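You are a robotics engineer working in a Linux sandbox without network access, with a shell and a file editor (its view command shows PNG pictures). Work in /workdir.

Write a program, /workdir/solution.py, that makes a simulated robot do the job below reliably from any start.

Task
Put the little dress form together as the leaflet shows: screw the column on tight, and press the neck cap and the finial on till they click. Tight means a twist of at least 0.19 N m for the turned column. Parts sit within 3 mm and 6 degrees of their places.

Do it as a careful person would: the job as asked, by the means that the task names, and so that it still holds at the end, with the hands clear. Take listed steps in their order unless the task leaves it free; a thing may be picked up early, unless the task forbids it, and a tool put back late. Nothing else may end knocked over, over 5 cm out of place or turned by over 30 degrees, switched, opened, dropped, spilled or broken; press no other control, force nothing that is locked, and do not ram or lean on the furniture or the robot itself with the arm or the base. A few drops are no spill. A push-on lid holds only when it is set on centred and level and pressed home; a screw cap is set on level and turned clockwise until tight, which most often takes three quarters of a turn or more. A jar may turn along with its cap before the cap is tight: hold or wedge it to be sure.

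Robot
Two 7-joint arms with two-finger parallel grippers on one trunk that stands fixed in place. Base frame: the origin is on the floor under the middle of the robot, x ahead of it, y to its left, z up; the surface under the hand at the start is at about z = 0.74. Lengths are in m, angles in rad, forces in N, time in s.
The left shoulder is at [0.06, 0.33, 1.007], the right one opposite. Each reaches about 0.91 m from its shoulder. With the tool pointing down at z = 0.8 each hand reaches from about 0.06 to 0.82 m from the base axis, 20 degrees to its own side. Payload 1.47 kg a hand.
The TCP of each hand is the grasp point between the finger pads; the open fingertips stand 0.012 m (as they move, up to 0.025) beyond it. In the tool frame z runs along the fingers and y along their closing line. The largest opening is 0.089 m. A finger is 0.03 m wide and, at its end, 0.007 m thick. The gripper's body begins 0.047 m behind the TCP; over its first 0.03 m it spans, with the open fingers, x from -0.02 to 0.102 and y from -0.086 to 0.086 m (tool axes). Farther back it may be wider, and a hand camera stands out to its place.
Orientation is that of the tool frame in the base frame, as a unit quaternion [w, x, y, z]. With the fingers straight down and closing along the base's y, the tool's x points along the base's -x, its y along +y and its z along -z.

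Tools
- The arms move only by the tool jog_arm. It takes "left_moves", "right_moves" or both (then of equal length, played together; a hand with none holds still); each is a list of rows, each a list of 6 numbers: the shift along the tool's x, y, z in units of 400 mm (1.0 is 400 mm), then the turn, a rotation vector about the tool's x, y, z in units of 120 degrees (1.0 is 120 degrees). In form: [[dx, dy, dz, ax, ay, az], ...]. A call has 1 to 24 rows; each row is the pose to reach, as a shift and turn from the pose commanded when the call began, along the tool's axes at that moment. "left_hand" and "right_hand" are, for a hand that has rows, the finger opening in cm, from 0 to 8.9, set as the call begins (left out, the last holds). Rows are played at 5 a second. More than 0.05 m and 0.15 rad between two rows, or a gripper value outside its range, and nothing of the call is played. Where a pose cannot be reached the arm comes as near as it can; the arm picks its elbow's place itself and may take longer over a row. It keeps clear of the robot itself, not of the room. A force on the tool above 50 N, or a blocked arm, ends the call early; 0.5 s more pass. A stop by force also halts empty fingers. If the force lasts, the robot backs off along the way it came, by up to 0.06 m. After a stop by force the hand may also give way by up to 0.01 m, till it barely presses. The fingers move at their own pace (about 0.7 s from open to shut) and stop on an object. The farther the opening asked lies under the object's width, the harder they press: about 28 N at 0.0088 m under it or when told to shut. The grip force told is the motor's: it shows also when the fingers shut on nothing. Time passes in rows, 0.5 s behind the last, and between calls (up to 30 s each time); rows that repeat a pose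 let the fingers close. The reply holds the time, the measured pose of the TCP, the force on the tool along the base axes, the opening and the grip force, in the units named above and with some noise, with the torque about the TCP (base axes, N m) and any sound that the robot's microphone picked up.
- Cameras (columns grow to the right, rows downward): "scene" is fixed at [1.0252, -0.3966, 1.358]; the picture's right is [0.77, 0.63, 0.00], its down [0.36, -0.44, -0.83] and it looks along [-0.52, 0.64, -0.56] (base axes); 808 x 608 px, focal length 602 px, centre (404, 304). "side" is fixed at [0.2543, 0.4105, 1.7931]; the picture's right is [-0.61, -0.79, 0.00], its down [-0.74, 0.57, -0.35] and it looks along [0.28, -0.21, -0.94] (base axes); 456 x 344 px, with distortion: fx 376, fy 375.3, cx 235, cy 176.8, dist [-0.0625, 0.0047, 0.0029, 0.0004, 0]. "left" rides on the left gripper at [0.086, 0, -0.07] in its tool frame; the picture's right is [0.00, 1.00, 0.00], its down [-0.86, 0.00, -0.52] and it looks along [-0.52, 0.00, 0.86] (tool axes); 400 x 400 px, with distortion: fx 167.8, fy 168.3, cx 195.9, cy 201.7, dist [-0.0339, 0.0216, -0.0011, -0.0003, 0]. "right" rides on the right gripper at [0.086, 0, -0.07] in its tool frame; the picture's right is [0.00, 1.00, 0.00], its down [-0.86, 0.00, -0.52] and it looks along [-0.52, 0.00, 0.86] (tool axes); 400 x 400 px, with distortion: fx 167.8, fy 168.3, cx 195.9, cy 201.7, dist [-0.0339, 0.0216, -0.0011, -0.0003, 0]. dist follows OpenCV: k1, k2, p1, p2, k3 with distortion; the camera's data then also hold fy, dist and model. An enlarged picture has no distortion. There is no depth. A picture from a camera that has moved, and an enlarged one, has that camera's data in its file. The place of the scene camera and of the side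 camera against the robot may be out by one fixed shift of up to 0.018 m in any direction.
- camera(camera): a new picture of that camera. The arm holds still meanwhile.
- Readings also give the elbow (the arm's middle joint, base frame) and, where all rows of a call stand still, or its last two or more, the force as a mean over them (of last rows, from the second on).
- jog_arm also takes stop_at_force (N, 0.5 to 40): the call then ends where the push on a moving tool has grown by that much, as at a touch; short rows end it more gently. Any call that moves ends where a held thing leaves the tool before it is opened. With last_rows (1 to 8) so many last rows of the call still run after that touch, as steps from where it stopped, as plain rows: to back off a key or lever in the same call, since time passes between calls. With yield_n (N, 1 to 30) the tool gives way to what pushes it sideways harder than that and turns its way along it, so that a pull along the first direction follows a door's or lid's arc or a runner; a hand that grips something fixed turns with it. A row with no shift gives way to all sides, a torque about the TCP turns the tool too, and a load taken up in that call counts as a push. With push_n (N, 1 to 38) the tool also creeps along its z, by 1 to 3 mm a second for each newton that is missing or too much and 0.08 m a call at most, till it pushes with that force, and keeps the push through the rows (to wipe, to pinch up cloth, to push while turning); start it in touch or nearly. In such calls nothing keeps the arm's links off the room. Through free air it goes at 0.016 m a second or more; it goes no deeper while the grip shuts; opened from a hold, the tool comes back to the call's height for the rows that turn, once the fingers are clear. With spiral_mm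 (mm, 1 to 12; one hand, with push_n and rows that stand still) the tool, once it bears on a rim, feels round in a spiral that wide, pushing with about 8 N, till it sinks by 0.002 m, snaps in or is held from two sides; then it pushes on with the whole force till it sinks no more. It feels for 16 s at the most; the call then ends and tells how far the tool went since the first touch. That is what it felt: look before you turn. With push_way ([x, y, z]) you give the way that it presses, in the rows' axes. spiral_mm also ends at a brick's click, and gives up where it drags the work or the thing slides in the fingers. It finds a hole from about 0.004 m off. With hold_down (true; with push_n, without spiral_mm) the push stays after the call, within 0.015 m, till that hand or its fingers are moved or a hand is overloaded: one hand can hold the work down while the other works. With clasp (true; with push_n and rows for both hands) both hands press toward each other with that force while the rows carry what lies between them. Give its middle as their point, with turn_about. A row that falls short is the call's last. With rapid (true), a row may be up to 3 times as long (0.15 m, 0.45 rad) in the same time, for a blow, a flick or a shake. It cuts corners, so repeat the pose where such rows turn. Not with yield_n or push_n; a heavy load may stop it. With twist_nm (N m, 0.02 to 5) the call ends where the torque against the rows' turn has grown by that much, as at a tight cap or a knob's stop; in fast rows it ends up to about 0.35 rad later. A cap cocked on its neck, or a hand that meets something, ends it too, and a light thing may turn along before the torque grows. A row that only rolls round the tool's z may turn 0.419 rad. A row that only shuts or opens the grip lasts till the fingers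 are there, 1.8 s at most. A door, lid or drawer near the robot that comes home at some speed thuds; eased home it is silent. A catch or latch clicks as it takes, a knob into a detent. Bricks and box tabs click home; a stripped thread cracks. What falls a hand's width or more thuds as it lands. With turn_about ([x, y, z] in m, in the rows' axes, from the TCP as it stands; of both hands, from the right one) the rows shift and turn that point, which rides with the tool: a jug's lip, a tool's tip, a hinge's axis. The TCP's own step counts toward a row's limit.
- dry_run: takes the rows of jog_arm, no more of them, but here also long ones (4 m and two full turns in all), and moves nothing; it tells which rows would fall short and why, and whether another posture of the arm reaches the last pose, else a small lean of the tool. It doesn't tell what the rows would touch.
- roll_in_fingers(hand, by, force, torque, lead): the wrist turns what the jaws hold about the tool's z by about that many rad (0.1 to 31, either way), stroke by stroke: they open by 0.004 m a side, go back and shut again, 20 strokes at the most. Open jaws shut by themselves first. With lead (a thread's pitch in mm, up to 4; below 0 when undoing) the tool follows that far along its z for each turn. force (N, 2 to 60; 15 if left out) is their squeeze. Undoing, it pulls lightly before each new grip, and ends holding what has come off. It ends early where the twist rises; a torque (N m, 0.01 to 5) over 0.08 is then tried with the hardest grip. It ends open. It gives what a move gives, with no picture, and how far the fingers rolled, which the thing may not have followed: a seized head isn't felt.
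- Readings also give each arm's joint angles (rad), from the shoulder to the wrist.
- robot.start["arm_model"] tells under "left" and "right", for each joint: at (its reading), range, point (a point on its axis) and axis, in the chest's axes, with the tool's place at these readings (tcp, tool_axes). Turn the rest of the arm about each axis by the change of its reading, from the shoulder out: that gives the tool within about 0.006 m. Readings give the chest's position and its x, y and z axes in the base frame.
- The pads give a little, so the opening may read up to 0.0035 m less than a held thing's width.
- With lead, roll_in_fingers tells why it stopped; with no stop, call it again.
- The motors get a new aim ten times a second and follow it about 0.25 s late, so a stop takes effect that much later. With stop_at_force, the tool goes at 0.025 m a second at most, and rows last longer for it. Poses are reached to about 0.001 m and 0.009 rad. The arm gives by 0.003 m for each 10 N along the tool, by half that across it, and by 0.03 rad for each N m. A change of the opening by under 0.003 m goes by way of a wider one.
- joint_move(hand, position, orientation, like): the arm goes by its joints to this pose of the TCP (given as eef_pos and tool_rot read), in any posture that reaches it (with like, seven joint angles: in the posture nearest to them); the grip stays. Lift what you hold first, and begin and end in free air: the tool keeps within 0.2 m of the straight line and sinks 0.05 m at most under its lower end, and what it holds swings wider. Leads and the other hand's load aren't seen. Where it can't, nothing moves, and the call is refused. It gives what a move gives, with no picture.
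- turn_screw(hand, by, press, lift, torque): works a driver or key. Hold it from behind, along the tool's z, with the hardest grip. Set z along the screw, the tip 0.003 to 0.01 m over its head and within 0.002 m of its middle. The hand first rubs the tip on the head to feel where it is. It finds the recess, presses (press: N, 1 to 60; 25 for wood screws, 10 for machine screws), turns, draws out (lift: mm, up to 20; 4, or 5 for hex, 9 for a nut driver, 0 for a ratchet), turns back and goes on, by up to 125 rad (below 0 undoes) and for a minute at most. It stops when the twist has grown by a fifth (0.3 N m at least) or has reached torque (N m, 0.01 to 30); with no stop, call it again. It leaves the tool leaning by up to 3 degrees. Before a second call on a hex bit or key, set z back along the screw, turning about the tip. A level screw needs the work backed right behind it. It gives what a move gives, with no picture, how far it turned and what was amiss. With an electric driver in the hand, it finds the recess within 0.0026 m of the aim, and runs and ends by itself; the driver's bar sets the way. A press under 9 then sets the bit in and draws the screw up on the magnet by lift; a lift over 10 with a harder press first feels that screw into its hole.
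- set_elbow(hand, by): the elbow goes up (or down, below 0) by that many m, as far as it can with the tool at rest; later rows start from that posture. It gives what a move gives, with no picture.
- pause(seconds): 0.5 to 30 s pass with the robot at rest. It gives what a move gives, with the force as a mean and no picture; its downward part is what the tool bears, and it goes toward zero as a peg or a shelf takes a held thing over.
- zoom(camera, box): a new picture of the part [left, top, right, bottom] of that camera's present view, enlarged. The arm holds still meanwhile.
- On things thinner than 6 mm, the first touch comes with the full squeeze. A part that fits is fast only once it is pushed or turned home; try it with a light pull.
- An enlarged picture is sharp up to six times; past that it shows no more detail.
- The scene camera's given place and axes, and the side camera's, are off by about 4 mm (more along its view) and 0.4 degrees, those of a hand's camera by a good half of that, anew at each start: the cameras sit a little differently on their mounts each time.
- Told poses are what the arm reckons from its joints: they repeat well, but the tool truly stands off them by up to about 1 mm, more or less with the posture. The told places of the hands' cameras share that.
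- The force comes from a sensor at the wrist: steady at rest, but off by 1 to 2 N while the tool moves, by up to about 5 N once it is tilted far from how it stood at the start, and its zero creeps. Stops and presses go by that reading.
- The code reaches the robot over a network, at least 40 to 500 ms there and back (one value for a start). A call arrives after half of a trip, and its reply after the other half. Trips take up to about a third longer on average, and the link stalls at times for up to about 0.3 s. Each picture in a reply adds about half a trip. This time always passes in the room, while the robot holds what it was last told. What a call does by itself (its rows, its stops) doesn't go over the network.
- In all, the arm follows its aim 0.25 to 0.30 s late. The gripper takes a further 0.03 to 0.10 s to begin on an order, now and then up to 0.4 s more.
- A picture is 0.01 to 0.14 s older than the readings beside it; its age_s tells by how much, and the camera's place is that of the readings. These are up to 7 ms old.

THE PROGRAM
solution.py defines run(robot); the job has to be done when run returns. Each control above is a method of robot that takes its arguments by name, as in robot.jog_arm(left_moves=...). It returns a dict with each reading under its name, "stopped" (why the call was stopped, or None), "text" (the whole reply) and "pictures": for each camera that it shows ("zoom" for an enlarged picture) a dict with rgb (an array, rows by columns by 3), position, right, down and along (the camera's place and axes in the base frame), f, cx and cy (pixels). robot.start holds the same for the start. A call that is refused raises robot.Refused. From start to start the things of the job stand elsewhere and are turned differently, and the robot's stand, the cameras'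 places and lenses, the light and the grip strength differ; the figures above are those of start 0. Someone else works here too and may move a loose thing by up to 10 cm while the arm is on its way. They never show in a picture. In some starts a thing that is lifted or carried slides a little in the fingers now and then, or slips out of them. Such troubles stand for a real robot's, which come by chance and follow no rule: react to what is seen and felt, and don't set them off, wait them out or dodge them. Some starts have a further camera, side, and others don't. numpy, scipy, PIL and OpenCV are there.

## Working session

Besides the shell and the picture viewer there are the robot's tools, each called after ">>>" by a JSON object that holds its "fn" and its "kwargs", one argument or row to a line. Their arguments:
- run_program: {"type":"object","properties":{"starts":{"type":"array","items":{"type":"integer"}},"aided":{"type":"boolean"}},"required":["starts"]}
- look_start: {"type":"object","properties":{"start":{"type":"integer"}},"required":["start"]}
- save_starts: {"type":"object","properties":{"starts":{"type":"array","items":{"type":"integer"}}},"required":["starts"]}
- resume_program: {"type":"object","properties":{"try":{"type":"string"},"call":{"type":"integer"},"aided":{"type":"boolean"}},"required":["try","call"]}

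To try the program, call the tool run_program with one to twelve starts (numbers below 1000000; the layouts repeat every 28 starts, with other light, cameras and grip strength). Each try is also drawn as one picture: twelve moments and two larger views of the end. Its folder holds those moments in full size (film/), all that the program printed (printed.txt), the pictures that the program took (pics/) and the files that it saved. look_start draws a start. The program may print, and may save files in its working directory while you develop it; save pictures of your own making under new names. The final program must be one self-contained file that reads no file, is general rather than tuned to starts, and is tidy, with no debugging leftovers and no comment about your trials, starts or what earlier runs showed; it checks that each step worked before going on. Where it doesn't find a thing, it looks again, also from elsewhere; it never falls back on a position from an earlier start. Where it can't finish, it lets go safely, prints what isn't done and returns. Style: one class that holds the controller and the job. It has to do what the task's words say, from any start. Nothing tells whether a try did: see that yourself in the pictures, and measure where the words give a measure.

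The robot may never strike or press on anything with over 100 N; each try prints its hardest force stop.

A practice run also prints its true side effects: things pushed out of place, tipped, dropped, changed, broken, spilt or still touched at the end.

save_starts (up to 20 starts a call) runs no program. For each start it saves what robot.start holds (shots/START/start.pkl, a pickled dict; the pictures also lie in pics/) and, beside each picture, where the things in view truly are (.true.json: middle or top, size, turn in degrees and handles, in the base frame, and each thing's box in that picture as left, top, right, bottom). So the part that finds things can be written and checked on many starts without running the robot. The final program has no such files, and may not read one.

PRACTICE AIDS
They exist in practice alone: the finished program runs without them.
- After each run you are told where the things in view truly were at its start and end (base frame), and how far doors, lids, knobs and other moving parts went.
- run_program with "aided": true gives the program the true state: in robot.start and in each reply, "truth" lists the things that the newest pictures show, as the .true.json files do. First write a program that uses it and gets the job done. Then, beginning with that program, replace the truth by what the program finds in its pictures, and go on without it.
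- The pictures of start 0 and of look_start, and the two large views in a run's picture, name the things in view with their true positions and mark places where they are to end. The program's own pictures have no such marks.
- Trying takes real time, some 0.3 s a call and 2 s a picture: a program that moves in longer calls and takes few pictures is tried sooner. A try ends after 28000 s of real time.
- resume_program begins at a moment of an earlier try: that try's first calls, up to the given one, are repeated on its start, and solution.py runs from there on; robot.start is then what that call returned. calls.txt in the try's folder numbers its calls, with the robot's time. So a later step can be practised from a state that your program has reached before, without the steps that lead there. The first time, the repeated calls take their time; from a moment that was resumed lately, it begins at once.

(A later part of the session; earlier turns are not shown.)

```bash
cd /workdir && cat src/e_seeing.py
```

```text
    # ------------------------------------------------------------ what is where

    def known(self, *but):
        """The things whose places are known, other than the given ones and what a hand holds."""
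        skip = [item.name for item in (*but, self.held) if item]
        return [item for item in (*self.parts, *self.boards, self.leaflet) if item.pose is not None and item.name not in skip]

    def floor(self, points, margin=0.0):
        """The height of the mat or a board under each point."""
        height = np.full(len(points), TABLE)
        for board in self.boards:
            if board.pose is not None:
                local = apply(inverse(board.pose), points)
                height[(abs(local[:, :2]) < board.high[:2] + margin).all(1)] = TABLE + BOARD
        return height

    def on_table(self, point, margin=0.0):
        return bool(((point[:2] > self.table[0] + margin) & (point[:2] < self.table[1] - margin)).all())

    def settled(self, item, axes, spot):
        """The pose of a thing that rests in this attitude with its middle over a spot."""
        pose = frame(spot - axes @ item.centre, axes)
        points = apply(pose, item.points)
        under = self.floor(points) if item.ways is None and 0.2 < lean_of(pose) < 0.6 else self.floor(spot[None])
        return shifted(pose, Z * (under - points[:, 2]).max())

    def along_ray(self, item, axes, view, pixel):
        """The resting pose in this attitude whose middle shows at a pixel."""
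        height = TABLE + item.centre[2]
        for _ in range(3):
            pose = self.settled(item, axes, on_level(view, pixel, height))
            height = apply(pose, item.centre)[2]
        return shifted(pose, on_level(view, pixel, height) - apply(pose, item.centre))

    def guesses(self, item, view, pixel, radius):
        """The few resting poses that best cover a part's material near a pixel."""
        poses, step = [], 10 if item.radius > 0.05 else 20
        for rest in item.rests:
            level = abs(np.sin(rest)) < 0.01
            span = 1 if level and item.ways is None else 180 if level and item.stuff == 'wood' else 360
            poses += [self.along_ray(item, turn(Z * yaw) @ turn(X * rest), view, pixel) for yaw in np.arange(0, span, step) * DEG]
        found, kept = match(item, poses, view, self.known(item, *self.boards), radius), []
        for guess in found:
            twin = any(apart(item, guess.pose, other.pose) < (20 if lean_of(guess.pose) * lean_of(other.pose) < 1e-6 else 50) * DEG
                       for other in kept)
            if guess.overlap > max(0.4, 0.8 * found[0].overlap) and not twin:
                pixel = project(view, apply(guess.pose, item.centre))
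                kept.append(Record(pose=self.along_ray(item, guess.pose[:3, :3], view, pixel), overlap=guess.overlap))
        return sorted(kept, key=lambda guess: lean_of(guess.pose) > DEG)[:5]

    def judge(self, item, guess, views):
        """Fit a guess as resting squarely and, if that is clearly better, as leaning on something."""
        others, reach = self.known(item), max(2 * MM, item.radius / 12)
        best = fit(item, guess.pose, views, leeway((5, 5, 0.7), (0.2, 0.2, 10)), others, reach)
        loose = fit(item, best.pose, views, leeway((5, 5, 3), (8, 8, 10)), others, reach)
        best = loose if loose.score > best.score + 0.07 else best
        best.overlap = guess.overlap
        best.worth = best.merit * np.sqrt(guess.overlap * min(1, 0.3 + best.seen)) * (1 if lean_of(best.pose) < 0.1 else 0.88)
        return best

    def sightings(self, group, view):
        """For each patch of a view, what it could be among a group of parts of one material."""
        for pixel, count in blobs(view, group[0].stuff, self.known(*self.boards), self.table):
            spot = on_level(view, pixel, TABLE + 0.015)
            area, found = count * (length(spot - view.eye) / view.f) ** 2, []
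            for item in group:
                sides = np.sort(item.high - item.low)
                if 0.2 * sides[0] * sides[1] < area < 5 * sides[1] * sides[2] + 0.004 * (item.stuff == 'wood'):
                    radius = max(0.6 * item.radius, min(1.5 * np.sqrt(area) - item.radius, 0.06))
                    found += [(item, self.judge(item, guess, [view])) for guess in self.guesses(item, view, pixel, radius)]
            if found:
                yield found

    def cross_check(self, item, result, views):
        """The worth of a sighting over all the views that should show it; each may be a little off."""
        fits = [fit(item, result.pose, [view], leeway((3, 3, 1), 1), self.known(item), 5 * MM) for view in views]
        shares = [f.seen * share_in(view, posed(item, f.pose)) ** 2 for f, view in zip(fits, views)]
        merits = [f.merit / result.merit for f in fits]
        return result.worth * np.average([*merits, 0.8], weights=[*shares, 0.2])

    def detect(self, views, wanted):
        """Look for the wanted parts all over these views."""
        for item in wanted:
            item.pose = None
        for names in KINDS:
            group, found = [item for item in wanted if item.name.endswith(names)], []
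            for view in views if group else ():
                for patch in self.sightings(group, view):
                    top = max(result.worth for _, result in patch)
                    found += [(self.cross_check(item, result, views) * (result.worth / top) ** 2, item, result.pose)
                              for item, result in patch if result.worth > max(0.25, 0.6 * top)]
            for worth, item, pose in sorted(found, key=lambda f: -f[0]):
                taken = any(outside(other, apply(inverse(other.pose) @ pose, item.centre[None]))[0] < 4 * MM
                            for other in self.parts if other.pose is not None and other is not self.held)
                if item.pose is None and not taken and worth > 0.25:
                    item.pose = pose

    def find_fixtures(self, views, wide_views):
        """Find the table's edges, the boards, the leaflet and the pole in its holder."""
        shown = cv2.morphologyEx(np.uint8(mat_map(views + wide_views) > 0.6), cv2.MORPH_OPEN, np.ones((9, 9)))
        self.table = np.percentile(CELLS[shown > 0][:, :2], (0.2, 99.8), axis=0)
        mat, pole = mat_map(views), self.parts[4]
        patch = find_patch(mat, np.array([-0.21, -0.096]), np.array([0.21, -0.06]), np.arange(-150, -30, 2) * DEG, True)
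        self.leaflet.pose = patch.pose if patch.score > 0.4 else None
        for board, quarters in zip(self.boards, ((0, 1, 2, 3), (0, 2))):
            patch = find_patch(mat, board.low[:2], board.high[:2], np.arange(0, 360 / len(quarters), 3) * DEG)
            board.pose, found = None, []
            for view, quarter in product(views if patch.score > 0.4 else (), quarters):
                result = fit(board, patch.pose @ frame(axes=turn(Z * quarter * np.pi / 2)), [view],
                             leeway((6, 6, 0.5), (0.05, 0.05, 3)), self.known(), 7 * MM)
                result.worth = result.score * result.seen * share_in(view, posed(board, result.pose))
                if len(quarters) == 4:
                    result.pole = fit(pole, result.pose @ frame((*np.multiply(HOLDER, MM), BOARD)), [view],
                                      leeway((1.5, 1.5, 0.5), 0.5), [posed(board, result.pose)], 2 * MM)
                    result.worth *= result.pole.score
                found.append(result)
            if found:
                best = max(found, key=lambda f: f.worth)
                board.pose = best.pose
                if len(quarters) == 4:
                    pole.pose = best.pole.pose

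    # ------------------------------------------------------------ looking

    def enlarge(self, box):
        picture = self.call('zoom', camera=self.hand, box=[int(side) for side in box])['pictures']['zoom']
        return dict(picture, position=picture['position'] + self.tool()[:3, :3] @ self.cameras[self.hand].error)

    def view_of(self, picture):
        view = make_view(picture, self.cameras[self.hand].mat)
        view.hand = [posed(make_fingers(self.held.width if self.held else self.opening()), self.tool())]
        view.hand += [posed(self.held, self.held.pose)] if self.held else []
        return view

    def look(self, points, margin):
        """An enlarged view of these points and a margin round them."""
        camera = self.cameras[self.hand]
        lens, local = camera.lens, apply(inverse(self.tool() @ camera.mount), points)
        depth = np.maximum(local[:, 2:], 0.04)
        rays = np.clip(local[:, :2] / depth, -1.1, 1.1)
        spread = (rays ** 2).sum(1, keepdims=True)
        pixels = rays * (1 + lens['dist'][0] * spread + lens['dist'][1] * spread ** 2) * lens['f'] + (lens['cx'], lens['cy'])
        low, high = (pixels - margin * lens['f'] / depth).min(0), (pixels + margin * lens['f'] / depth).max(0)
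        size = len(lens['rgb'])
        half = int(np.clip((high - low).max() / 2, size / 12 + 1, size / 3))
        middle = np.clip((low + high) / 2, half, size - half).round()
        return self.view_of(self.enlarge([*middle - half, *middle + half]))

    def calibrate(self):
        """Find how the camera truly sits, from where it shows the fingers; gives a wide view as well."""
        camera = self.cameras[self.hand]
        self.travel(aimed((0.55, 0.22 * SIDES[self.hand], 1.06), 0) @ frame(axes=turn(Y * 0.7)), 0.07)
        wide = self.enlarge([0, 0, *camera.lens['rgb'].shape[1::-1]])
        camera.mat = mat_tint(wide['rgb'])
        tool, fingers = self.tool(), make_fingers(self.opening())
        view = self.look(apply(tool, [(0.008, 0, 0.012)]), 0.055)
        result = fit(fingers, tool, [view], leeway(3, 0.01), reach=8 * MM)
        result = fit(fingers, result.pose, [view], leeway(2, 0.01), reach=2 * MM)
        camera.error = camera.error - apply(inverse(tool) @ result.pose, fingers.centre) + fingers.centre
        return self.view_of(wide)

    def overview(self, places):
        """Views of the table from these places: x, y, z, yaw and tilt, as they are for the left hand."""
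        views, side, lens = [], SIDES[self.hand], self.cameras[self.hand].lens
        tile, middle = int(0.75 * lens['f']), int(lens['cx'])
        for x, y, z, yaw, tilt in places:
            tool = aimed((x, y * side, z), yaw * side) @ frame(axes=turn(Y * tilt))
            if self.room(self.hand, [tool], self.opening(), cloud_of(self.known())) > 20 * MM:
                self.travel(tool)
                corners = product((middle - tile + 2, middle), (0, tile - 2))
                views.append(self.view_of(stitch([self.enlarge((u, v, u + tile, v + tile)) for u, v in corners])))
        return views

    def hands(self):
        return sorted(SIDES, key=lambda hand: hand != self.hand)

    def survey(self):
        views, wide_views = [], []
        for hand in self.hands():
            self.use(hand)
            wide_views.append(self.calibrate())
            views += self.overview(SURVEYS[0])
        self.find_fixtures(views, wide_views)
        self.detect(views, [item for item in self.parts if item.stuff != 'steel'])

    def search(self, item):
        """Find a part again: round where it was last, then all over the table from several places."""
        if item.pose is not None:
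            spot, item.pose = middle_of(item) * (1, 1, 0) + Z * TABLE, None
            self.travel(self.viewpoint(spot, aimed(spot, heading(spot - self.shoulders[self.hand])), 0.26))
            self.detect([self.look(spot[None], 0.15)], [item])
        for places in SURVEYS:
            if item.pose is None:
                views, loose = [], [other for other in self.parts[self.placed:] if other.stuff != 'steel' or other is item]
                for hand in self.hands():
                    self.use(hand)
                    views += self.overview(places)
                before = [other.pose for other in loose]
                self.detect(views, loose)
                for other, pose in zip(loose, before):
                    other.pose = pose if other.pose is None else other.pose
        if item.pose is None:
            raise Setback(f'the {item.name} is nowhere to be seen')

    def touch_up(self, view, but):
        """Correct the places of the loose things that a close view shows."""
        for item in self.known(but, self.leaflet, *self.parts[:self.placed]):
            if share_in(view, item) > 0.3:
                result = fit(item, item.pose, [view], leeway((3, 3, 0.3), (0.1, 0.1, 1)), self.known(item), 5 * MM)
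                if result.score > 0.55 and result.seen > 0.5:
                    item.pose = result.pose

    def recognise(self, item, view):
        """How a part may lie, best first, if a close view shows it where it is thought to be."""
        pose, item.pose = item.pose, None
        pixel, radius = project(view, apply(pose, item.centre)), max(12 * MM, 0.3 * item.radius)
        if item.stuff == 'steel':
            found = [self.judge(item, Record(pose=shifted(pose, MM * np.r_[offset, 0]), overlap=1), [view])
                     for offset in product((-4, 0, 4), repeat=2)]
            rivals = []
        else:
            guesses = match(item, [pose], view, self.known(*self.boards), radius) + self.guesses(item, view, pixel, radius)
            found = [self.judge(item, guess, [view]) for guess in guesses]
            names = next(names for names in KINDS if item.name.endswith(names))
            rivals = [(self.judge(other, guess, [view]), other) for other in self.parts[self.placed:]
                      if other is not item and other.name.endswith(names) for guess in self.guesses(other, view, pixel, radius)]
        found.sort(key=lambda result: -result.worth)
        result, rival = max(rivals, key=lambda rival: rival[0].worth, default=(Record(worth=0), None))
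        if result.worth > max(0.4, 1.2 * found[0].worth):
            item.pose, rival.pose = rival.pose, result.pose
            raise Setback(f'what was taken for the {item.name} is the {rival.name}')
        item.pose = found[0].pose if found[0].worth > 0.35 else pose
        return [result for result in found[:4] if result.worth > max(0.35, 0.7 * found[0].worth)]

    def confirm(self, item, guesses, views):
        """Settle how a part lies from two views; tells whether it is as the first guess had it."""
        found = [self.judge(item, guess, views) for guess in guesses]
        best = max(found, key=lambda result: result.worth * (1.06 if result is found[0] else 1))
        if fit(item, best.pose, views[-1:], leeway(0.5, 0.5), self.known(item), 1.5 * MM).score < 0.3:
            raise Setback(f'the {item.name} is no longer where it was')
        same = best is found[0] and apart(item, best.pose, item.pose) < 8 * DEG
        item.pose = best.pose
        return same

    def measure_hold(self, view):
        """Find how the held part sits in the fingers; it may have slid down or swung about their closing line."""
        item, tool, others = self.held, self.tool(), self.known()
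        pose, closing = tool @ self.hold, tool[:3, 1]
        line = np.vstack(item.grips)
        pad = line[length(apply(self.hold, line) - Z * (finger_reach(item.width) - 8 * MM)).argmin()]
        down = unit(closing * closing[2] - Z)
        shifts = leeway((0.5, 0.3, 3), 1, np.c_[np.cross(closing, down), closing, down])[:3, :3]

        def attempt(start, swung, reach):
            firmness = leeway(1, (0.2, swung, 2 if item.stuff == 'linen' else 0.2),
                              np.c_[np.cross(closing, start[:3, 2]), closing, start[:3, 2]])
            firmness[:3, :3] = shifts
            return fit(item, start, [view], firmness, others, reach, pivot=pad)

        best = attempt(pose, 0.3, 2.5 * MM)
        loose = [attempt(best.pose, 6, 2.5 * MM)]
        if best.score < 0.7:
            loose += [attempt(shifted(turned(pose, closing * angle, apply(pose, pad)), down * slide), 6, 3 * MM)
                      for angle, slide in product(np.array([0, -8, 8, -20, 20, -40, 40]) * DEG, (0, 4 * MM, 9 * MM))]
        other = max(loose, key=lambda result: result.score * min(1, 2 * result.seen))
        best = other if other.score > best.score + 0.06 else best
        if best.score < 0.3:
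            raise Setback(f'the {item.name} does not show in the fingers as it should')
        self.hold, item.pose = inverse(tool) @ best.pose, best.pose

    def find_foot(self, views, reach=5 * MM):
        """Fit the studded foot and move the whole stand with it; tells whether it was there."""
        foot, stand = self.parts[0], self.parts[:self.placed]
        result = fit(foot, foot.pose, views, leeway((3, 3, 0.4), (0.05, 0.05, 3)), self.known(), reach)
        if result.score > 0.45:
            self.move_stand(result.pose)
        return result.score > 0.45

    def move_stand(self, pose):
        change = pose @ inverse(self.parts[0].pose)
        for item in self.parts[:self.placed]:
            item.pose = change @ item.pose
        self.site = pose

    def find_guide(self, guide, views):
        result = fit(guide, guide.pose, views, leeway((1.5, 1.5, 0.6), (0.1, 0.1, 2)), self.known(), 3 * MM, pivot=Z * guide.high[2])
        if result.score > 0.35:
            guide.pose = result.pose
        return result.score > 0.35
```

```bash
cd /workdir && cat src/f_job.py dev.py plan0.py
```

```text
    # ------------------------------------------------------------ picking up

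    def plan(self, item, to_seat):
        """A grasp and an aim for a part: its seat if that can be done, or else a better place or attitude on the mat."""
        lean = lean_of(item.pose)
        lean = min(lean, np.pi - lean) if item.either_end else lean
        for cants in ((0,), np.array([-28, -14, 14, 28]) * DEG):
            aims = [self.aim_at_seat(item)] if to_seat and not (item.stuff == 'linen' and lean > 20 * DEG) else []
            aims += [self.aim_aside(item)] if item.stuff != 'steel' else []
            aims += [self.aim_aside(item, (np.pi / 2, -np.pi / 2))] if lean > 120 * DEG and item.ways is None else []
            for aim in aims:
                grasp = self.grasp(item, aim, cants)
                if grasp:
                    return grasp, aim
        return None, None

    def plan_or_clear(self, item, to_seat):
        """A plan for a part; where a neighbour leaves no room for any, that one is set aside first."""
        grasp, aim = self.plan(item, to_seat)
        if grasp:
            return grasp, aim
        loose = [other for other in self.parts[self.placed:] if other is not item and other.pose is not None]
        for other in sorted(loose, key=lambda other: length(middle_of(other) - middle_of(item)))[:3] if to_seat else ():
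            if other.stuff != 'steel' and self.grasp(item, self.aim_aside(item), ignore=[other]):
                self.carry(other, to_seat=False)
                raise Setback(f'the {other.name} was in the way of the {item.name}')
        self.search(item)
        raise Setback(f'there is no way to take the {item.name}')

    def approach(self, item, to_seat):
        """Bring the open hand before a part, having seen it from two sides; gives the grasp and the aim."""
        if item.pose is None:
            self.search(item)
        grasp, aim = self.plan_or_clear(item, to_seat)
        self.use(grasp.hand)
        corners = apply(item.pose, item.points)
        top = np.r_[middle_of(item)[:2], corners[:, 2].max()]
        self.travel(self.viewpoint(top, grasp.tool, 0.13), item.width + SLACK)
        view = self.look(corners, 35 * MM)
        guesses = self.recognise(item, view)
        if not guesses:
            self.search(item)
            raise Setback(f'the {item.name} was not where it had been seen')
        self.touch_up(view, but=item)
        grasp, aim = self.plan_or_clear(item, to_seat)
        if grasp.hand != self.hand:
            return None, None
        self.travel(backed(grasp.tool, STANDOFF))
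        before = item.pose
        if not self.confirm(item, guesses, [view, self.look(apply(item.pose, item.points), 8 * MM)]):
            return None, None
        grasp.tool = item.pose @ inverse(before) @ grasp.tool
        return grasp, aim

    def pick_up(self, item, grasp):
        """Close the fingers round a part and lift it."""
        self.refusals.append((self.hand, grasp.tool))
        self.move_exactly(backed(grasp.tool, STANDOFF - 5 * MM))
        self.feel(grasp.tool, 5, step=5 * MM)
        if length(self.tool()[:3, 3] - grasp.tool[:3, 3]) > 3 * MM:
            self.feel(grasp.tool, 7)
        if length(self.tool()[:3, 3] - grasp.tool[:3, 3]) > 3 * MM:
            raise Setback(f'the fingers met something on their way round the {item.name}')
        self.move_exactly(grasp.tool)
        miss = inverse(self.tool()) @ grasp.tool
        self.set_fingers(0)
        if not -4.5 * MM < self.opening() - item.width < 3 * MM:
            self.set_fingers(item.width + SLACK)
            raise Setback(f'the fingers did not close on the {item.name} as they should')
        self.refusals.pop()
        self.held, self.hold = item, frame(miss[:3, 3] * (1, 0, 1), turn(turn_of(miss) * Y)) @ grasp.hold
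        self.move(shifted(self.tool(), Z * LIFT), step=0.01)
        self.measure_hold(self.look(apply(item.pose, item.points), 10 * MM))

    # ------------------------------------------------------------ putting down

    def goal_for(self, aim):
        goal = self.placing(self.hand, self.held, self.hold, aim)[1]
        if goal is None:
            raise Setback(f'the {self.held.name} cannot be put there as it is held')
        return goal

    def above(self, goal):
        return self.held.pose[2, 3] - goal[2, 3]

    def let_go(self):
        item, self.held = self.held, None
        self.set_fingers(item.width + SLACK)
        self.move(backed(self.tool(), STANDOFF), step=0.015)

    def set_down(self, aim):
        """Stand the held part on the mat."""
        item, goal = self.held, self.goal_for(aim)
        self.travel(shifted(goal, Z * HOVER) @ inverse(self.hold))
        self.measure_hold(self.look(apply(item.pose, item.points), 10 * MM))
        self.move_exactly(shifted(goal, Z * 8 * MM) @ inverse(self.hold))
        self.feel(shifted(goal, -Z * 4 * MM) @ inverse(self.hold), 3, step=1.5 * MM)
        self.let_go()
        item.pose = shifted(goal, (item.pose - goal)[:3, 3] * (1, 1, 0))

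    def find_stand(self, guide, like):
        """Look at the stand from above, and for it round about if it has been moved."""
        foot = self.parts[0]
        for _ in range(3):
            top = apply(guide.pose, Z * guide.high[2])
            self.travel(self.viewpoint(top, like, 0.13))
            view = self.look(np.vstack([apply(foot.pose, foot.points), top]), 10 * MM)
            there = self.find_foot([view])
            if (there or self.placed > 6) and (guide is foot or self.find_guide(guide, [view])):
                return view
            if there:
                self.placed = self.parts.index(guide)
                raise Setback(f'the {guide.name} is not on the stand')
            self.travel(self.viewpoint(top, like, 0.22))
            view = self.look(foot.pose[None, :3, 3], 0.19)
            poses = [turned(foot.pose, Z * angle, foot.pose[:3, 3]) for angle in np.arange(-40, 41, 5) * DEG]
            found = match(foot, poses, view, self.known(*self.boards, *self.parts[:self.placed]), 0.11)[0]
            if found.overlap > 0.3:
                self.move_stand(found.pose)
        raise Setback('the stand is not where it was')

    def line_up(self, aim):
        """Bring the held part just over its seat, as seen from there; gives that seat."""
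        item, foot, goal = self.held, self.parts[0], self.goal_for(aim)
        guide, rise = self.parts[item.guide], Z * (item.mouth - item.seat + HOVER)
        above = self.find_stand(guide, shifted(goal, rise) @ inverse(self.hold))
        goal = self.goal_for(self.aim_at_seat(item))
        way = heading(goal[:3, 0]) - heading(foot.pose[:3, 0])
        self.travel(shifted(goal, rise) @ inverse(self.hold))
        for _ in range(3):
            marks = [apply(item.pose, item.points), apply(guide.pose, guide.points[guide.points[:, 2] > guide.high[2] - 0.042])]
            view = self.look(np.vstack(marks), 8 * MM)
            self.measure_hold(view)
            view.hand[-1].pose = item.pose
            if not (self.find_foot([above, view], 2 * MM) if guide is foot else self.find_guide(guide, [above, view])):
                raise Setback('the stand has shifted')
            goal = self.seat_of(item, heading(foot.pose[:3, 0]) + way)
            if length(item.pose[:3, 3] - goal[:3, 3] - rise) < 4 * MM and lean_of(item.pose) < 3 * DEG:
                break
            self.move(shifted(goal, rise) @ inverse(self.hold), step=0.01)
        return goal

    def lower(self, goal):
        """Lower the held part onto its seat, feeling round for the way in if it meets the rim."""
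        item, tool = self.held, goal @ inverse(self.hold)
        depth, aside = item.mouth - item.seat, unit(tool[:3, 1] * (1, 1, 0))
        for x, y in ((0, 0), (1.8, 0), (-1.8, 0), (0, 1.8), (0, -1.8), (3.6, 0), (-3.6, 0), (2.5, 2.5), (-2.5, 2.5),
                     (-2.5, -2.5), (2.5, -2.5)):
            offset = (x * np.cross(Z, aside) + y * aside) * MM
            if x or y:
                self.move(shifted(self.tool(), Z * (depth + 3 * MM - self.above(goal))))
            self.move_exactly(shifted(tool, offset + Z * (depth + 4 * MM)))
            bottom = shifted(tool, offset - Z * 5 * MM)
            self.feel(bottom, 4)
            if self.above(goal) < depth - 3.2 * MM:
                break
        else:
            raise Setback(f'the {item.name} does not go on')
        for force in (7, 11):
            if self.above(goal) > (5.5 * MM if item.joint else 1.5 * MM):
                self.feel(bottom, force, step=1.5 * MM)

    def press(self, goal):
        """Press the held part home till it clicks."""
        for force in (18, 28):
            if 'snap' not in self.heard:
                self.feel(shifted(self.tool(), -Z * (self.above(goal) + force * 0.45 * MM)), force, step=MM)
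        self.move(shifted(self.tool(), -Z * min(self.above(goal), 0)))
        if 'snap' not in self.heard:
            raise Setback(f'the {self.held.name} did not click')

    def free_sector(self):
        """How far the hand may roll back and on from where it is."""
        tool, points = self.tool(), cloud_of(self.known(*self.parts[:self.placed]))
        roll = self.stance()[5] - heading(tool[:3, 3] - self.shoulders[self.hand])
        ends = []
        for way in (-1, 1):
            angle = 0
            while -way * (roll - angle) < 2.45 and self.room(self.hand, [tool @ frame(axes=turn(Z * (angle + way * 0.1)))],
                                                             self.held.width + SLACK, points) > 8 * MM:
                angle += way * 0.1
            ends.append(angle)
        return ends

    def screw(self):
        """Turn the held column clockwise till it is tight, pressing on it so that the feet stay put."""
        item, start, height = self.held, self.tool(), self.held.pose[2, 3]
        back, on = self.free_sector()
        if on - back < 0.8:
            raise Setback('there is no room to turn the column')
        angle, turns, snug, zero = 0, 0, False, self.read('wrist_torque')[2]
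        while turns < 45:
            yaw = self.stance()[5]
            if not snug and on - angle > 0.05:
                snug = bool(self.roll(on - angle, 0.3, push_n=8, twist_nm=0.1))
            while snug and angle + yaw - self.stance()[5] < on:
                self.roll(0.08, 0.04, push_n=15)
                twist = abs(self.read('wrist_torque')[2] - zero)
                if twist > TIGHT:
                    self.roll(-0.03, 0.04, push_n=1)
                    return
                snug = twist > 0.04 or angle + yaw - self.stance()[5] < 0.5
            turns += yaw - self.stance()[5]
            sunk = min(turns * 0.18 * MM, 4 * MM)
            self.held = None
            self.set_fingers(item.width + 10 * MM)
            self.move(shifted(self.tool(), Z * (start[2, 3] - sunk - self.tool()[2, 3])))
            self.roll(back - angle - yaw + self.stance()[5], 0.4)
            self.set_fingers(0)
            self.held, angle = item, back
        raise Setback('the column does not get tight')

    def check_seated(self, item):
        """See that a part that has been let go sits where it should."""
        guide = self.parts[item.guide or 0]
        view = self.look(np.vstack([apply(other.pose, other.points) for other in (item, guide)]), 10 * MM)
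        if item is not guide:
            self.find_guide(guide, [view])
            item.pose = self.seat_of(item, heading(item.pose[:3, 0]))
        result = fit(item, item.pose, [view], leeway((3, 3, 0.5) if item is guide else (0.5, 0.5, 3), (0.3, 0.3, 3)), self.known(), 3 * MM)
        raised = (result.pose - item.pose)[2, 3]
        if result.score < 0.35 or raised > 3 * MM:
            item.pose = result.pose
            raise Setback(f'the {item.name} does not sit right')
        item.pose = shifted(result.pose, -Z * raised)

    def fit_on(self, aim):
        """Put the held part on the stand, in the way that its joint asks."""
        item = self.held
        if item.guide is None:
            self.set_down(aim)
        else:
            goal = self.line_up(aim)
            self.heard = ''
            self.lower(goal)
            if item.joint == 'snap':
                self.press(goal)
            elif item.joint == 'thread':
                self.screw()
            self.let_go()
            item.pose = shifted(goal, (item.pose - goal)[:3, 3] * (1, 1, 0))
        self.check_seated(item)
        self.placed += 1

    # ------------------------------------------------------------ the whole

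    def carry(self, item, to_seat):
        """Take a part one stage on: to its seat, or to a place on the mat."""
        grasp, aim = self.approach(item, to_seat)
        if grasp:
            self.pick_up(item, grasp)
            (self.fit_on if aim.seat else self.set_down)(aim)

    def start_stand(self):
        """Choose and clear a site, and put the studded foot there."""
        foot = self.parts[0]
        if foot.pose is None:
            self.search(foot)
        in_the_way = self.choose_site()
        if in_the_way:
            self.carry(in_the_way[0], to_seat=False)
        elif length((self.site - foot.pose)[:2, 3]) > MM or lean_of(foot.pose) > 1.5 * DEG:
            self.carry(foot, to_seat=True)
        else:
            self.placed = 1

    def recover(self):
        """After a setback: put down what is held, open the hand and draw it back."""
        if self.held:
            try:
                self.set_down(self.aim_aside(self.held))
                return
            except Setback:
                self.held = None
        self.set_fingers(max(self.opening(), 0.03))
        self.jog(self.line(backed(self.tool(), 25 * MM), 0.01))
        self.call('pause', seconds=1)

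    def get_ready(self):
        for hand in SIDES:
            self.hand, tool = hand, self.tool(hand)
            self.move(frame(self.rest_of(hand)[:3, 3], tool[:3, :3]), step=0.04)
        for hand in SIDES:
            self.hand = hand
            self.travel(self.rest_of(hand))

    def assemble(self):
        self.get_ready()
        self.survey()
        tries = {}
        while self.placed < len(self.parts):
            item = self.parts[self.placed]
            tries[item.name] = tries.get(item.name, 0) + 1
            if tries[item.name] > 12:
                break
            try:
                self.carry(item, to_seat=True) if self.placed else self.start_stand()
            except Setback as setback:
                print(f'Setback: {setback}.')
                self.recover()
        self.travel(self.rest_of(self.hand))
        left = [item.name for item in self.parts[self.placed:]]
        print(f'Not done: {", ".join(left)}.' if left else 'The dress form is together.')


def run(robot):
    DressFormJob(robot).assemble()
import sys,time,pickle,traceback,json
sys.path.insert(0,'/workdir')
from job import *
import job as J
def short(n): return n.split()[0][:3]+n.split()[1][:3] if ' ' in n else n
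def mm(v): return '['+' '.join('%.1f'%x for x in np.asarray(v)*1000)+']'
class Dev(DressFormJob):
    def __init__(s,robot):
        s.n=0; s.T={}; s.fresh=set(); s.logf=open('log.txt','w',buffering=1); s.t0=time.process_time(); s.np=0; s.notes=[]
        super().__init__(robot)
        pickle.dump(robot.start,open('start.pkl','wb'))
    def log(s,*a): print('%d t%.0f'%(s.n,s.readings['t']),*a,file=s.logf)
    def call(s,name,**k):
        s.n+=1; r=super().call(name,**k)
        if r.get('truth') is not None and r.get('pictures'):
            s.fresh={t['name'] for t in r['truth']}
            for t in r['truth']: s.T[t['name']]=t
        extra=[l for l in r['text'].split('\n') if l and not l.startswith(('left_','right_','t:','chest','zoom','picture'))]
        if name!='zoom' and (r['stopped'] or any(w in r['text'] for w in('heard','reach','leant','short'))): s.log('  !',name,s.hand,{a:b for a,b in k.items() if 'moves' not in a},' '.join(extra)[:170],'F',s.read('wrist_force'))
        if name=='set_elbow': s.log('  elbow',s.read('elbow'))
        return r
    def state(s):
        return dict(poses={i.name:None if i.pose is None else i.pose.copy() for i in (*s.parts,*s.boards,s.leaflet)},hand=s.hand,held=s.held and s.held.name,hold=s.hold,site=s.site,placed=s.placed,table=s.table,
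            readings={k:v for k,v in s.readings.items() if k not in('pictures','truth','arm_model')},cams={h:(c.error,c.mat) for h,c in s.cameras.items()},truth={k:v for k,v in s.T.items()},fresh=s.fresh)
    def view_of(s,p):
        who=[f.name for f in traceback.extract_stack() if f.filename.endswith('job.py') and f.name not in('look','view_of')][-1]
        d=s.state(); d['pic']=dict(p,rgb=cv2.imencode('.png',p['rgb'])[1]); pickle.dump(d,open('s%03d_%s.pkl'%(s.n,who),'wb')); s.np+=1
        return super().view_of(p)
    def err(s,it,pose=None):
        pose=it.pose if pose is None else pose
        if pose is None: return 'NONE'
        if it.name not in s.T: return 'at'+mm(apply(pose,it.centre))+' t%.1f'%np.degrees(lean_of(pose))
        t=s.T[it.name]; e=apply(pose,it.centre)-t['centre']; y=''
        if getattr(it,'ways',1) is not None: y=' y%.1f'%np.degrees(wrap(2*(heading(pose[:3,0])-np.radians(t['yaw'])))/2)
        return ('' if it.name in s.fresh else '~')+'e'+mm(e)+' t%.1f/%s'%(np.degrees(lean_of(pose)),t.get('tilt'))+y
    def survey(s):
        super().survey(); s.log('table',s.table.round(3).ravel(),'cam',[mm(c.error) for c in s.cameras.values()])
        for i in (*s.parts,*s.boards,s.leaflet): s.log('  ',short(i.name),s.err(i))
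    def choose_site(s):
        w=super().choose_site(); s.log('site',s.site[:2,3].round(3),round(np.degrees(heading(s.site[:3,0]))),[i.name for i in w]); return w
    def plan(s,item,to_seat):
        t=time.process_time(); g,a=super().plan(item,to_seat)
        if g: s.log('plan',short(item.name),g.hand,'seat' if a.seat else 'aside','c%.1f'%g.cost,'tilt%.0f'%np.degrees(np.arccos(min(1,-g.tool[2,2]))),'roll%.0f'%np.degrees(wrap(yaw_of(g.tool)-heading(g.tool[:3,3]-s.shoulders[g.hand]))),'tip',mm(apply(inverse(g.hold),Z*finger_reach(item.width))),'cpu%.0f'%(time.process_time()-t))
        else: s.log('plan',short(item.name),'NONE')
        return g,a
    def recognise(s,item,view):
        r=super().recognise(item,view); s.log('  recognise',short(item.name),s.err(item),['%.2f/%.0f'%(x.worth,np.degrees(lean_of(x.pose))) for x in r]); return r
    def confirm(s,item,g,v):
        r=super().confirm(item,g,v); s.log('  confirm',r,s.err(item),'sc%.2f'%s.score(item,v[-1])); return r
    def score(s,item,v): return fit(item,item.pose,[v],leeway(0.05,0.05),s.known(item),0.5*MM).score
    def measure_hold(s,v):
        b=s.hold
        try: super().measure_hold(v)
        finally:
            d=inverse(b)@s.hold; s.log('  hold w%.1f f%.0f'%(s.opening()*1000,s.read('finger_force')),'d',mm(apply(s.hold,s.held.centre)-apply(b,s.held.centre)),'r%.1f'%np.degrees(length(turn_of(d))),s.err(s.held),'sc%.2f'%s.score(s.held,v))
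    def find_foot(s,v,*a):
        b=s.parts[0].pose; r=super().find_foot(v,*a); s.log('  foot',r,'d',mm((s.parts[0].pose-b)[:3,3]),s.err(s.parts[0]),'sc%.2f'%s.score(s.parts[0],v[-1])); return r
    def find_guide(s,g,v):
        b=g.pose; r=super().find_guide(g,v); s.log('  guide',short(g.name),r,'d',mm((g.pose-b)[:3,3]),s.err(g),'sc%.2f'%s.score(g,v[-1])); return r
    def lower(s,goal):
        s.goal=goal
        try: super().lower(goal)
        finally: s.goal=None
    goal=None
    def press(s,goal):
        s.goal=goal
        try: super().press(goal)
        finally: s.goal=None
    def feel(s,g,f,**k):
        r=super().feel(g,f,**k)
        if s.goal is not None and s.held: s.log('  feel',f,r,'above%.1f'%(s.above(s.goal)*1000),'off',mm((s.held.pose-s.goal)[:2,3]),'F',s.read('wrist_force'))
        return r
    def roll(s,by,step,**k):
        r=super().roll(by,step,**k); s.log('  roll %.2f'%by,k,'z%.1f'%(s.tool()[2,3]*1000),'xy',mm(s.tool()[:2,3]),'T',s.read('wrist_torque')[2],'F',s.read('wrist_force'),'w%.1f'%(s.opening()*1000)); return r
    def check_seated(s,item):
        try: super().check_seated(item)
        finally: s.log('  seated',short(item.name),s.err(item),'z',s.T.get(item.name,{}).get('foot_top_z'))
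    def search(s,item):
        s.log('search',item.name)
        try: super().search(item)
        finally: s.log('  found',s.err(item))
    def recover(s):
        e=sys.exc_info()[1]; s.log('SETBACK',e,[f.name for f in traceback.extract_tb(e.__traceback__) if f.filename.endswith('job.py')][-4:]); s.notes.append(str(e)); super().recover()
def run(robot,cls=Dev):
    d=cls(robot); J.print=d.log
    try: d.assemble()
    except BaseException as e:
        d.log(traceback.format_exc()); print('CRASH',repr(e)[:150])
    d.log('END placed',d.placed,'cpu%.0f'%(time.process_time()-d.t0),'pics',d.np)
    print('placed',d.placed,'setbacks',len(d.notes))
def restore(f):
    d=pickle.load(open(f,'rb')); j=DressFormJob(Record(start=pickle.load(open(f.rsplit('/',1)[0]+'/start.pkl','rb'))))
    j.readings.update(d['readings']); j.hand,j.hold,j.site,j.placed,j.table=d['hand'],d['hold'],d['site'],d['placed'],d['table']
    for i in (*j.parts,*j.boards,j.leaflet):
        i.pose=d['poses'][i.name]
        if i.name==d['held']: j.held=i
    for h,(e,m) in d['cams'].items(): j.cameras[h].error,j.cameras[h].mat=e,m
    j.T=d['truth']; j.fresh=d['fresh']; v=j.view_of(dict(d['pic'],rgb=cv2.imdecode(d['pic']['rgb'],1))); return j,v
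import sys,pickle,json,time,glob
sys.path.insert(0,'/workdir')
from job import *
def truth_pose(it,t):
    R=turn(Z*np.radians(t['yaw']))
    c=np.array(t['centre'])
    if t.get('tilt',0)>10:
        R=R@turn(Y*np.radians(t['tilt'])) if 'torso' not in it.name else R@turn(X*np.radians(t['tilt']))
    return frame(c-R@it.centre,R) if hasattr(it,'ways') else frame([c[0],c[1],TABLE],R)
def layout(n):
    T={}
    for f in glob.glob(f'/workdir/shots/{n}/pics/*.true.json'):
        d=json.load(open(f)); d=d if isinstance(d,list) else d.get('things',d)
        for t in d: T[t['name']]=t
    return T
def desc(j,g):
    if g is None: return 'NONE'
    t=np.degrees(np.arccos(-g.tool[2,2])); r=np.degrees(wrap(yaw_of(g.tool)-heading(g.tool[:3,3]-j.shoulders[g.hand])))
    tip=apply(inverse(g.hold),Z*finger_reach(g.w))*1000
    return f"{g.hand[0]} c{g.cost:.1f} t{t:.0f} r{r:.0f} tip{tip[0]:.0f},{tip[2]:.0f}"
if __name__=='__main__':
  for n in map(int,sys.argv[1:]):
    j=DressFormJob(Record(start=pickle.load(open(f'/workdir/shots/{n}/start.pkl','rb')))); T=layout(n)
    for it in (*j.parts,*j.boards): it.pose=truth_pose(it,T[it.name])
    if 'leaflet' in T: j.leaflet.pose=truth_pose(j.leaflet,T['leaflet'])
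    near=min(0.46,min(middle_of(p)[0] for p in j.parts)-0.06); near=max(v for v in (0.35,0.41,0.46) if v<=near+0.011)
    j.table=np.array([[near,-0.65],[1.1,0.56]]); t0=time.time()
    way=j.choose_site(); print(n,'near',near,'site',j.site[:2,3].round(3),round(np.degrees(heading(j.site[:3,0]))),'keep' if length(j.site[:2,3]-j.parts[0].pose[:2,3])<0.002 else '','aside',[p.name for p in way],'%.1fs'%(time.time()-t0))
    out=[]
    def aside(p):
        a=j.aim_aside(p); g=j.grasp(p,a)
        if g: g.w=p.width; p.pose=j.placing(g.hand,p,g.hold,a)[1]; j.hand=g.hand
        out.append(f"[aside {p.name.split()[1]} {desc(j,g)} -> {p.pose[:2,3].round(2)}]")
    for p in way: aside(p)
    for p in j.parts:
        t0=time.time(); a=j.aim_at_seat(p); g=j.grasp(p,a)
        if g is None: aside(p); a=j.aim_at_seat(p); g=j.grasp(p,a)
        if g: g.w=p.width; j.hand=g.hand
        p.pose=j.placing(g.hand,p,g.hold,a)[1] if g else a.poses[0]; j.placed+=1
        out.append(f"{p.name.split()[1][:4]} {desc(j,g)} {time.time()-t0:.0f}s")
    print('   '+' | '.join(out))
```

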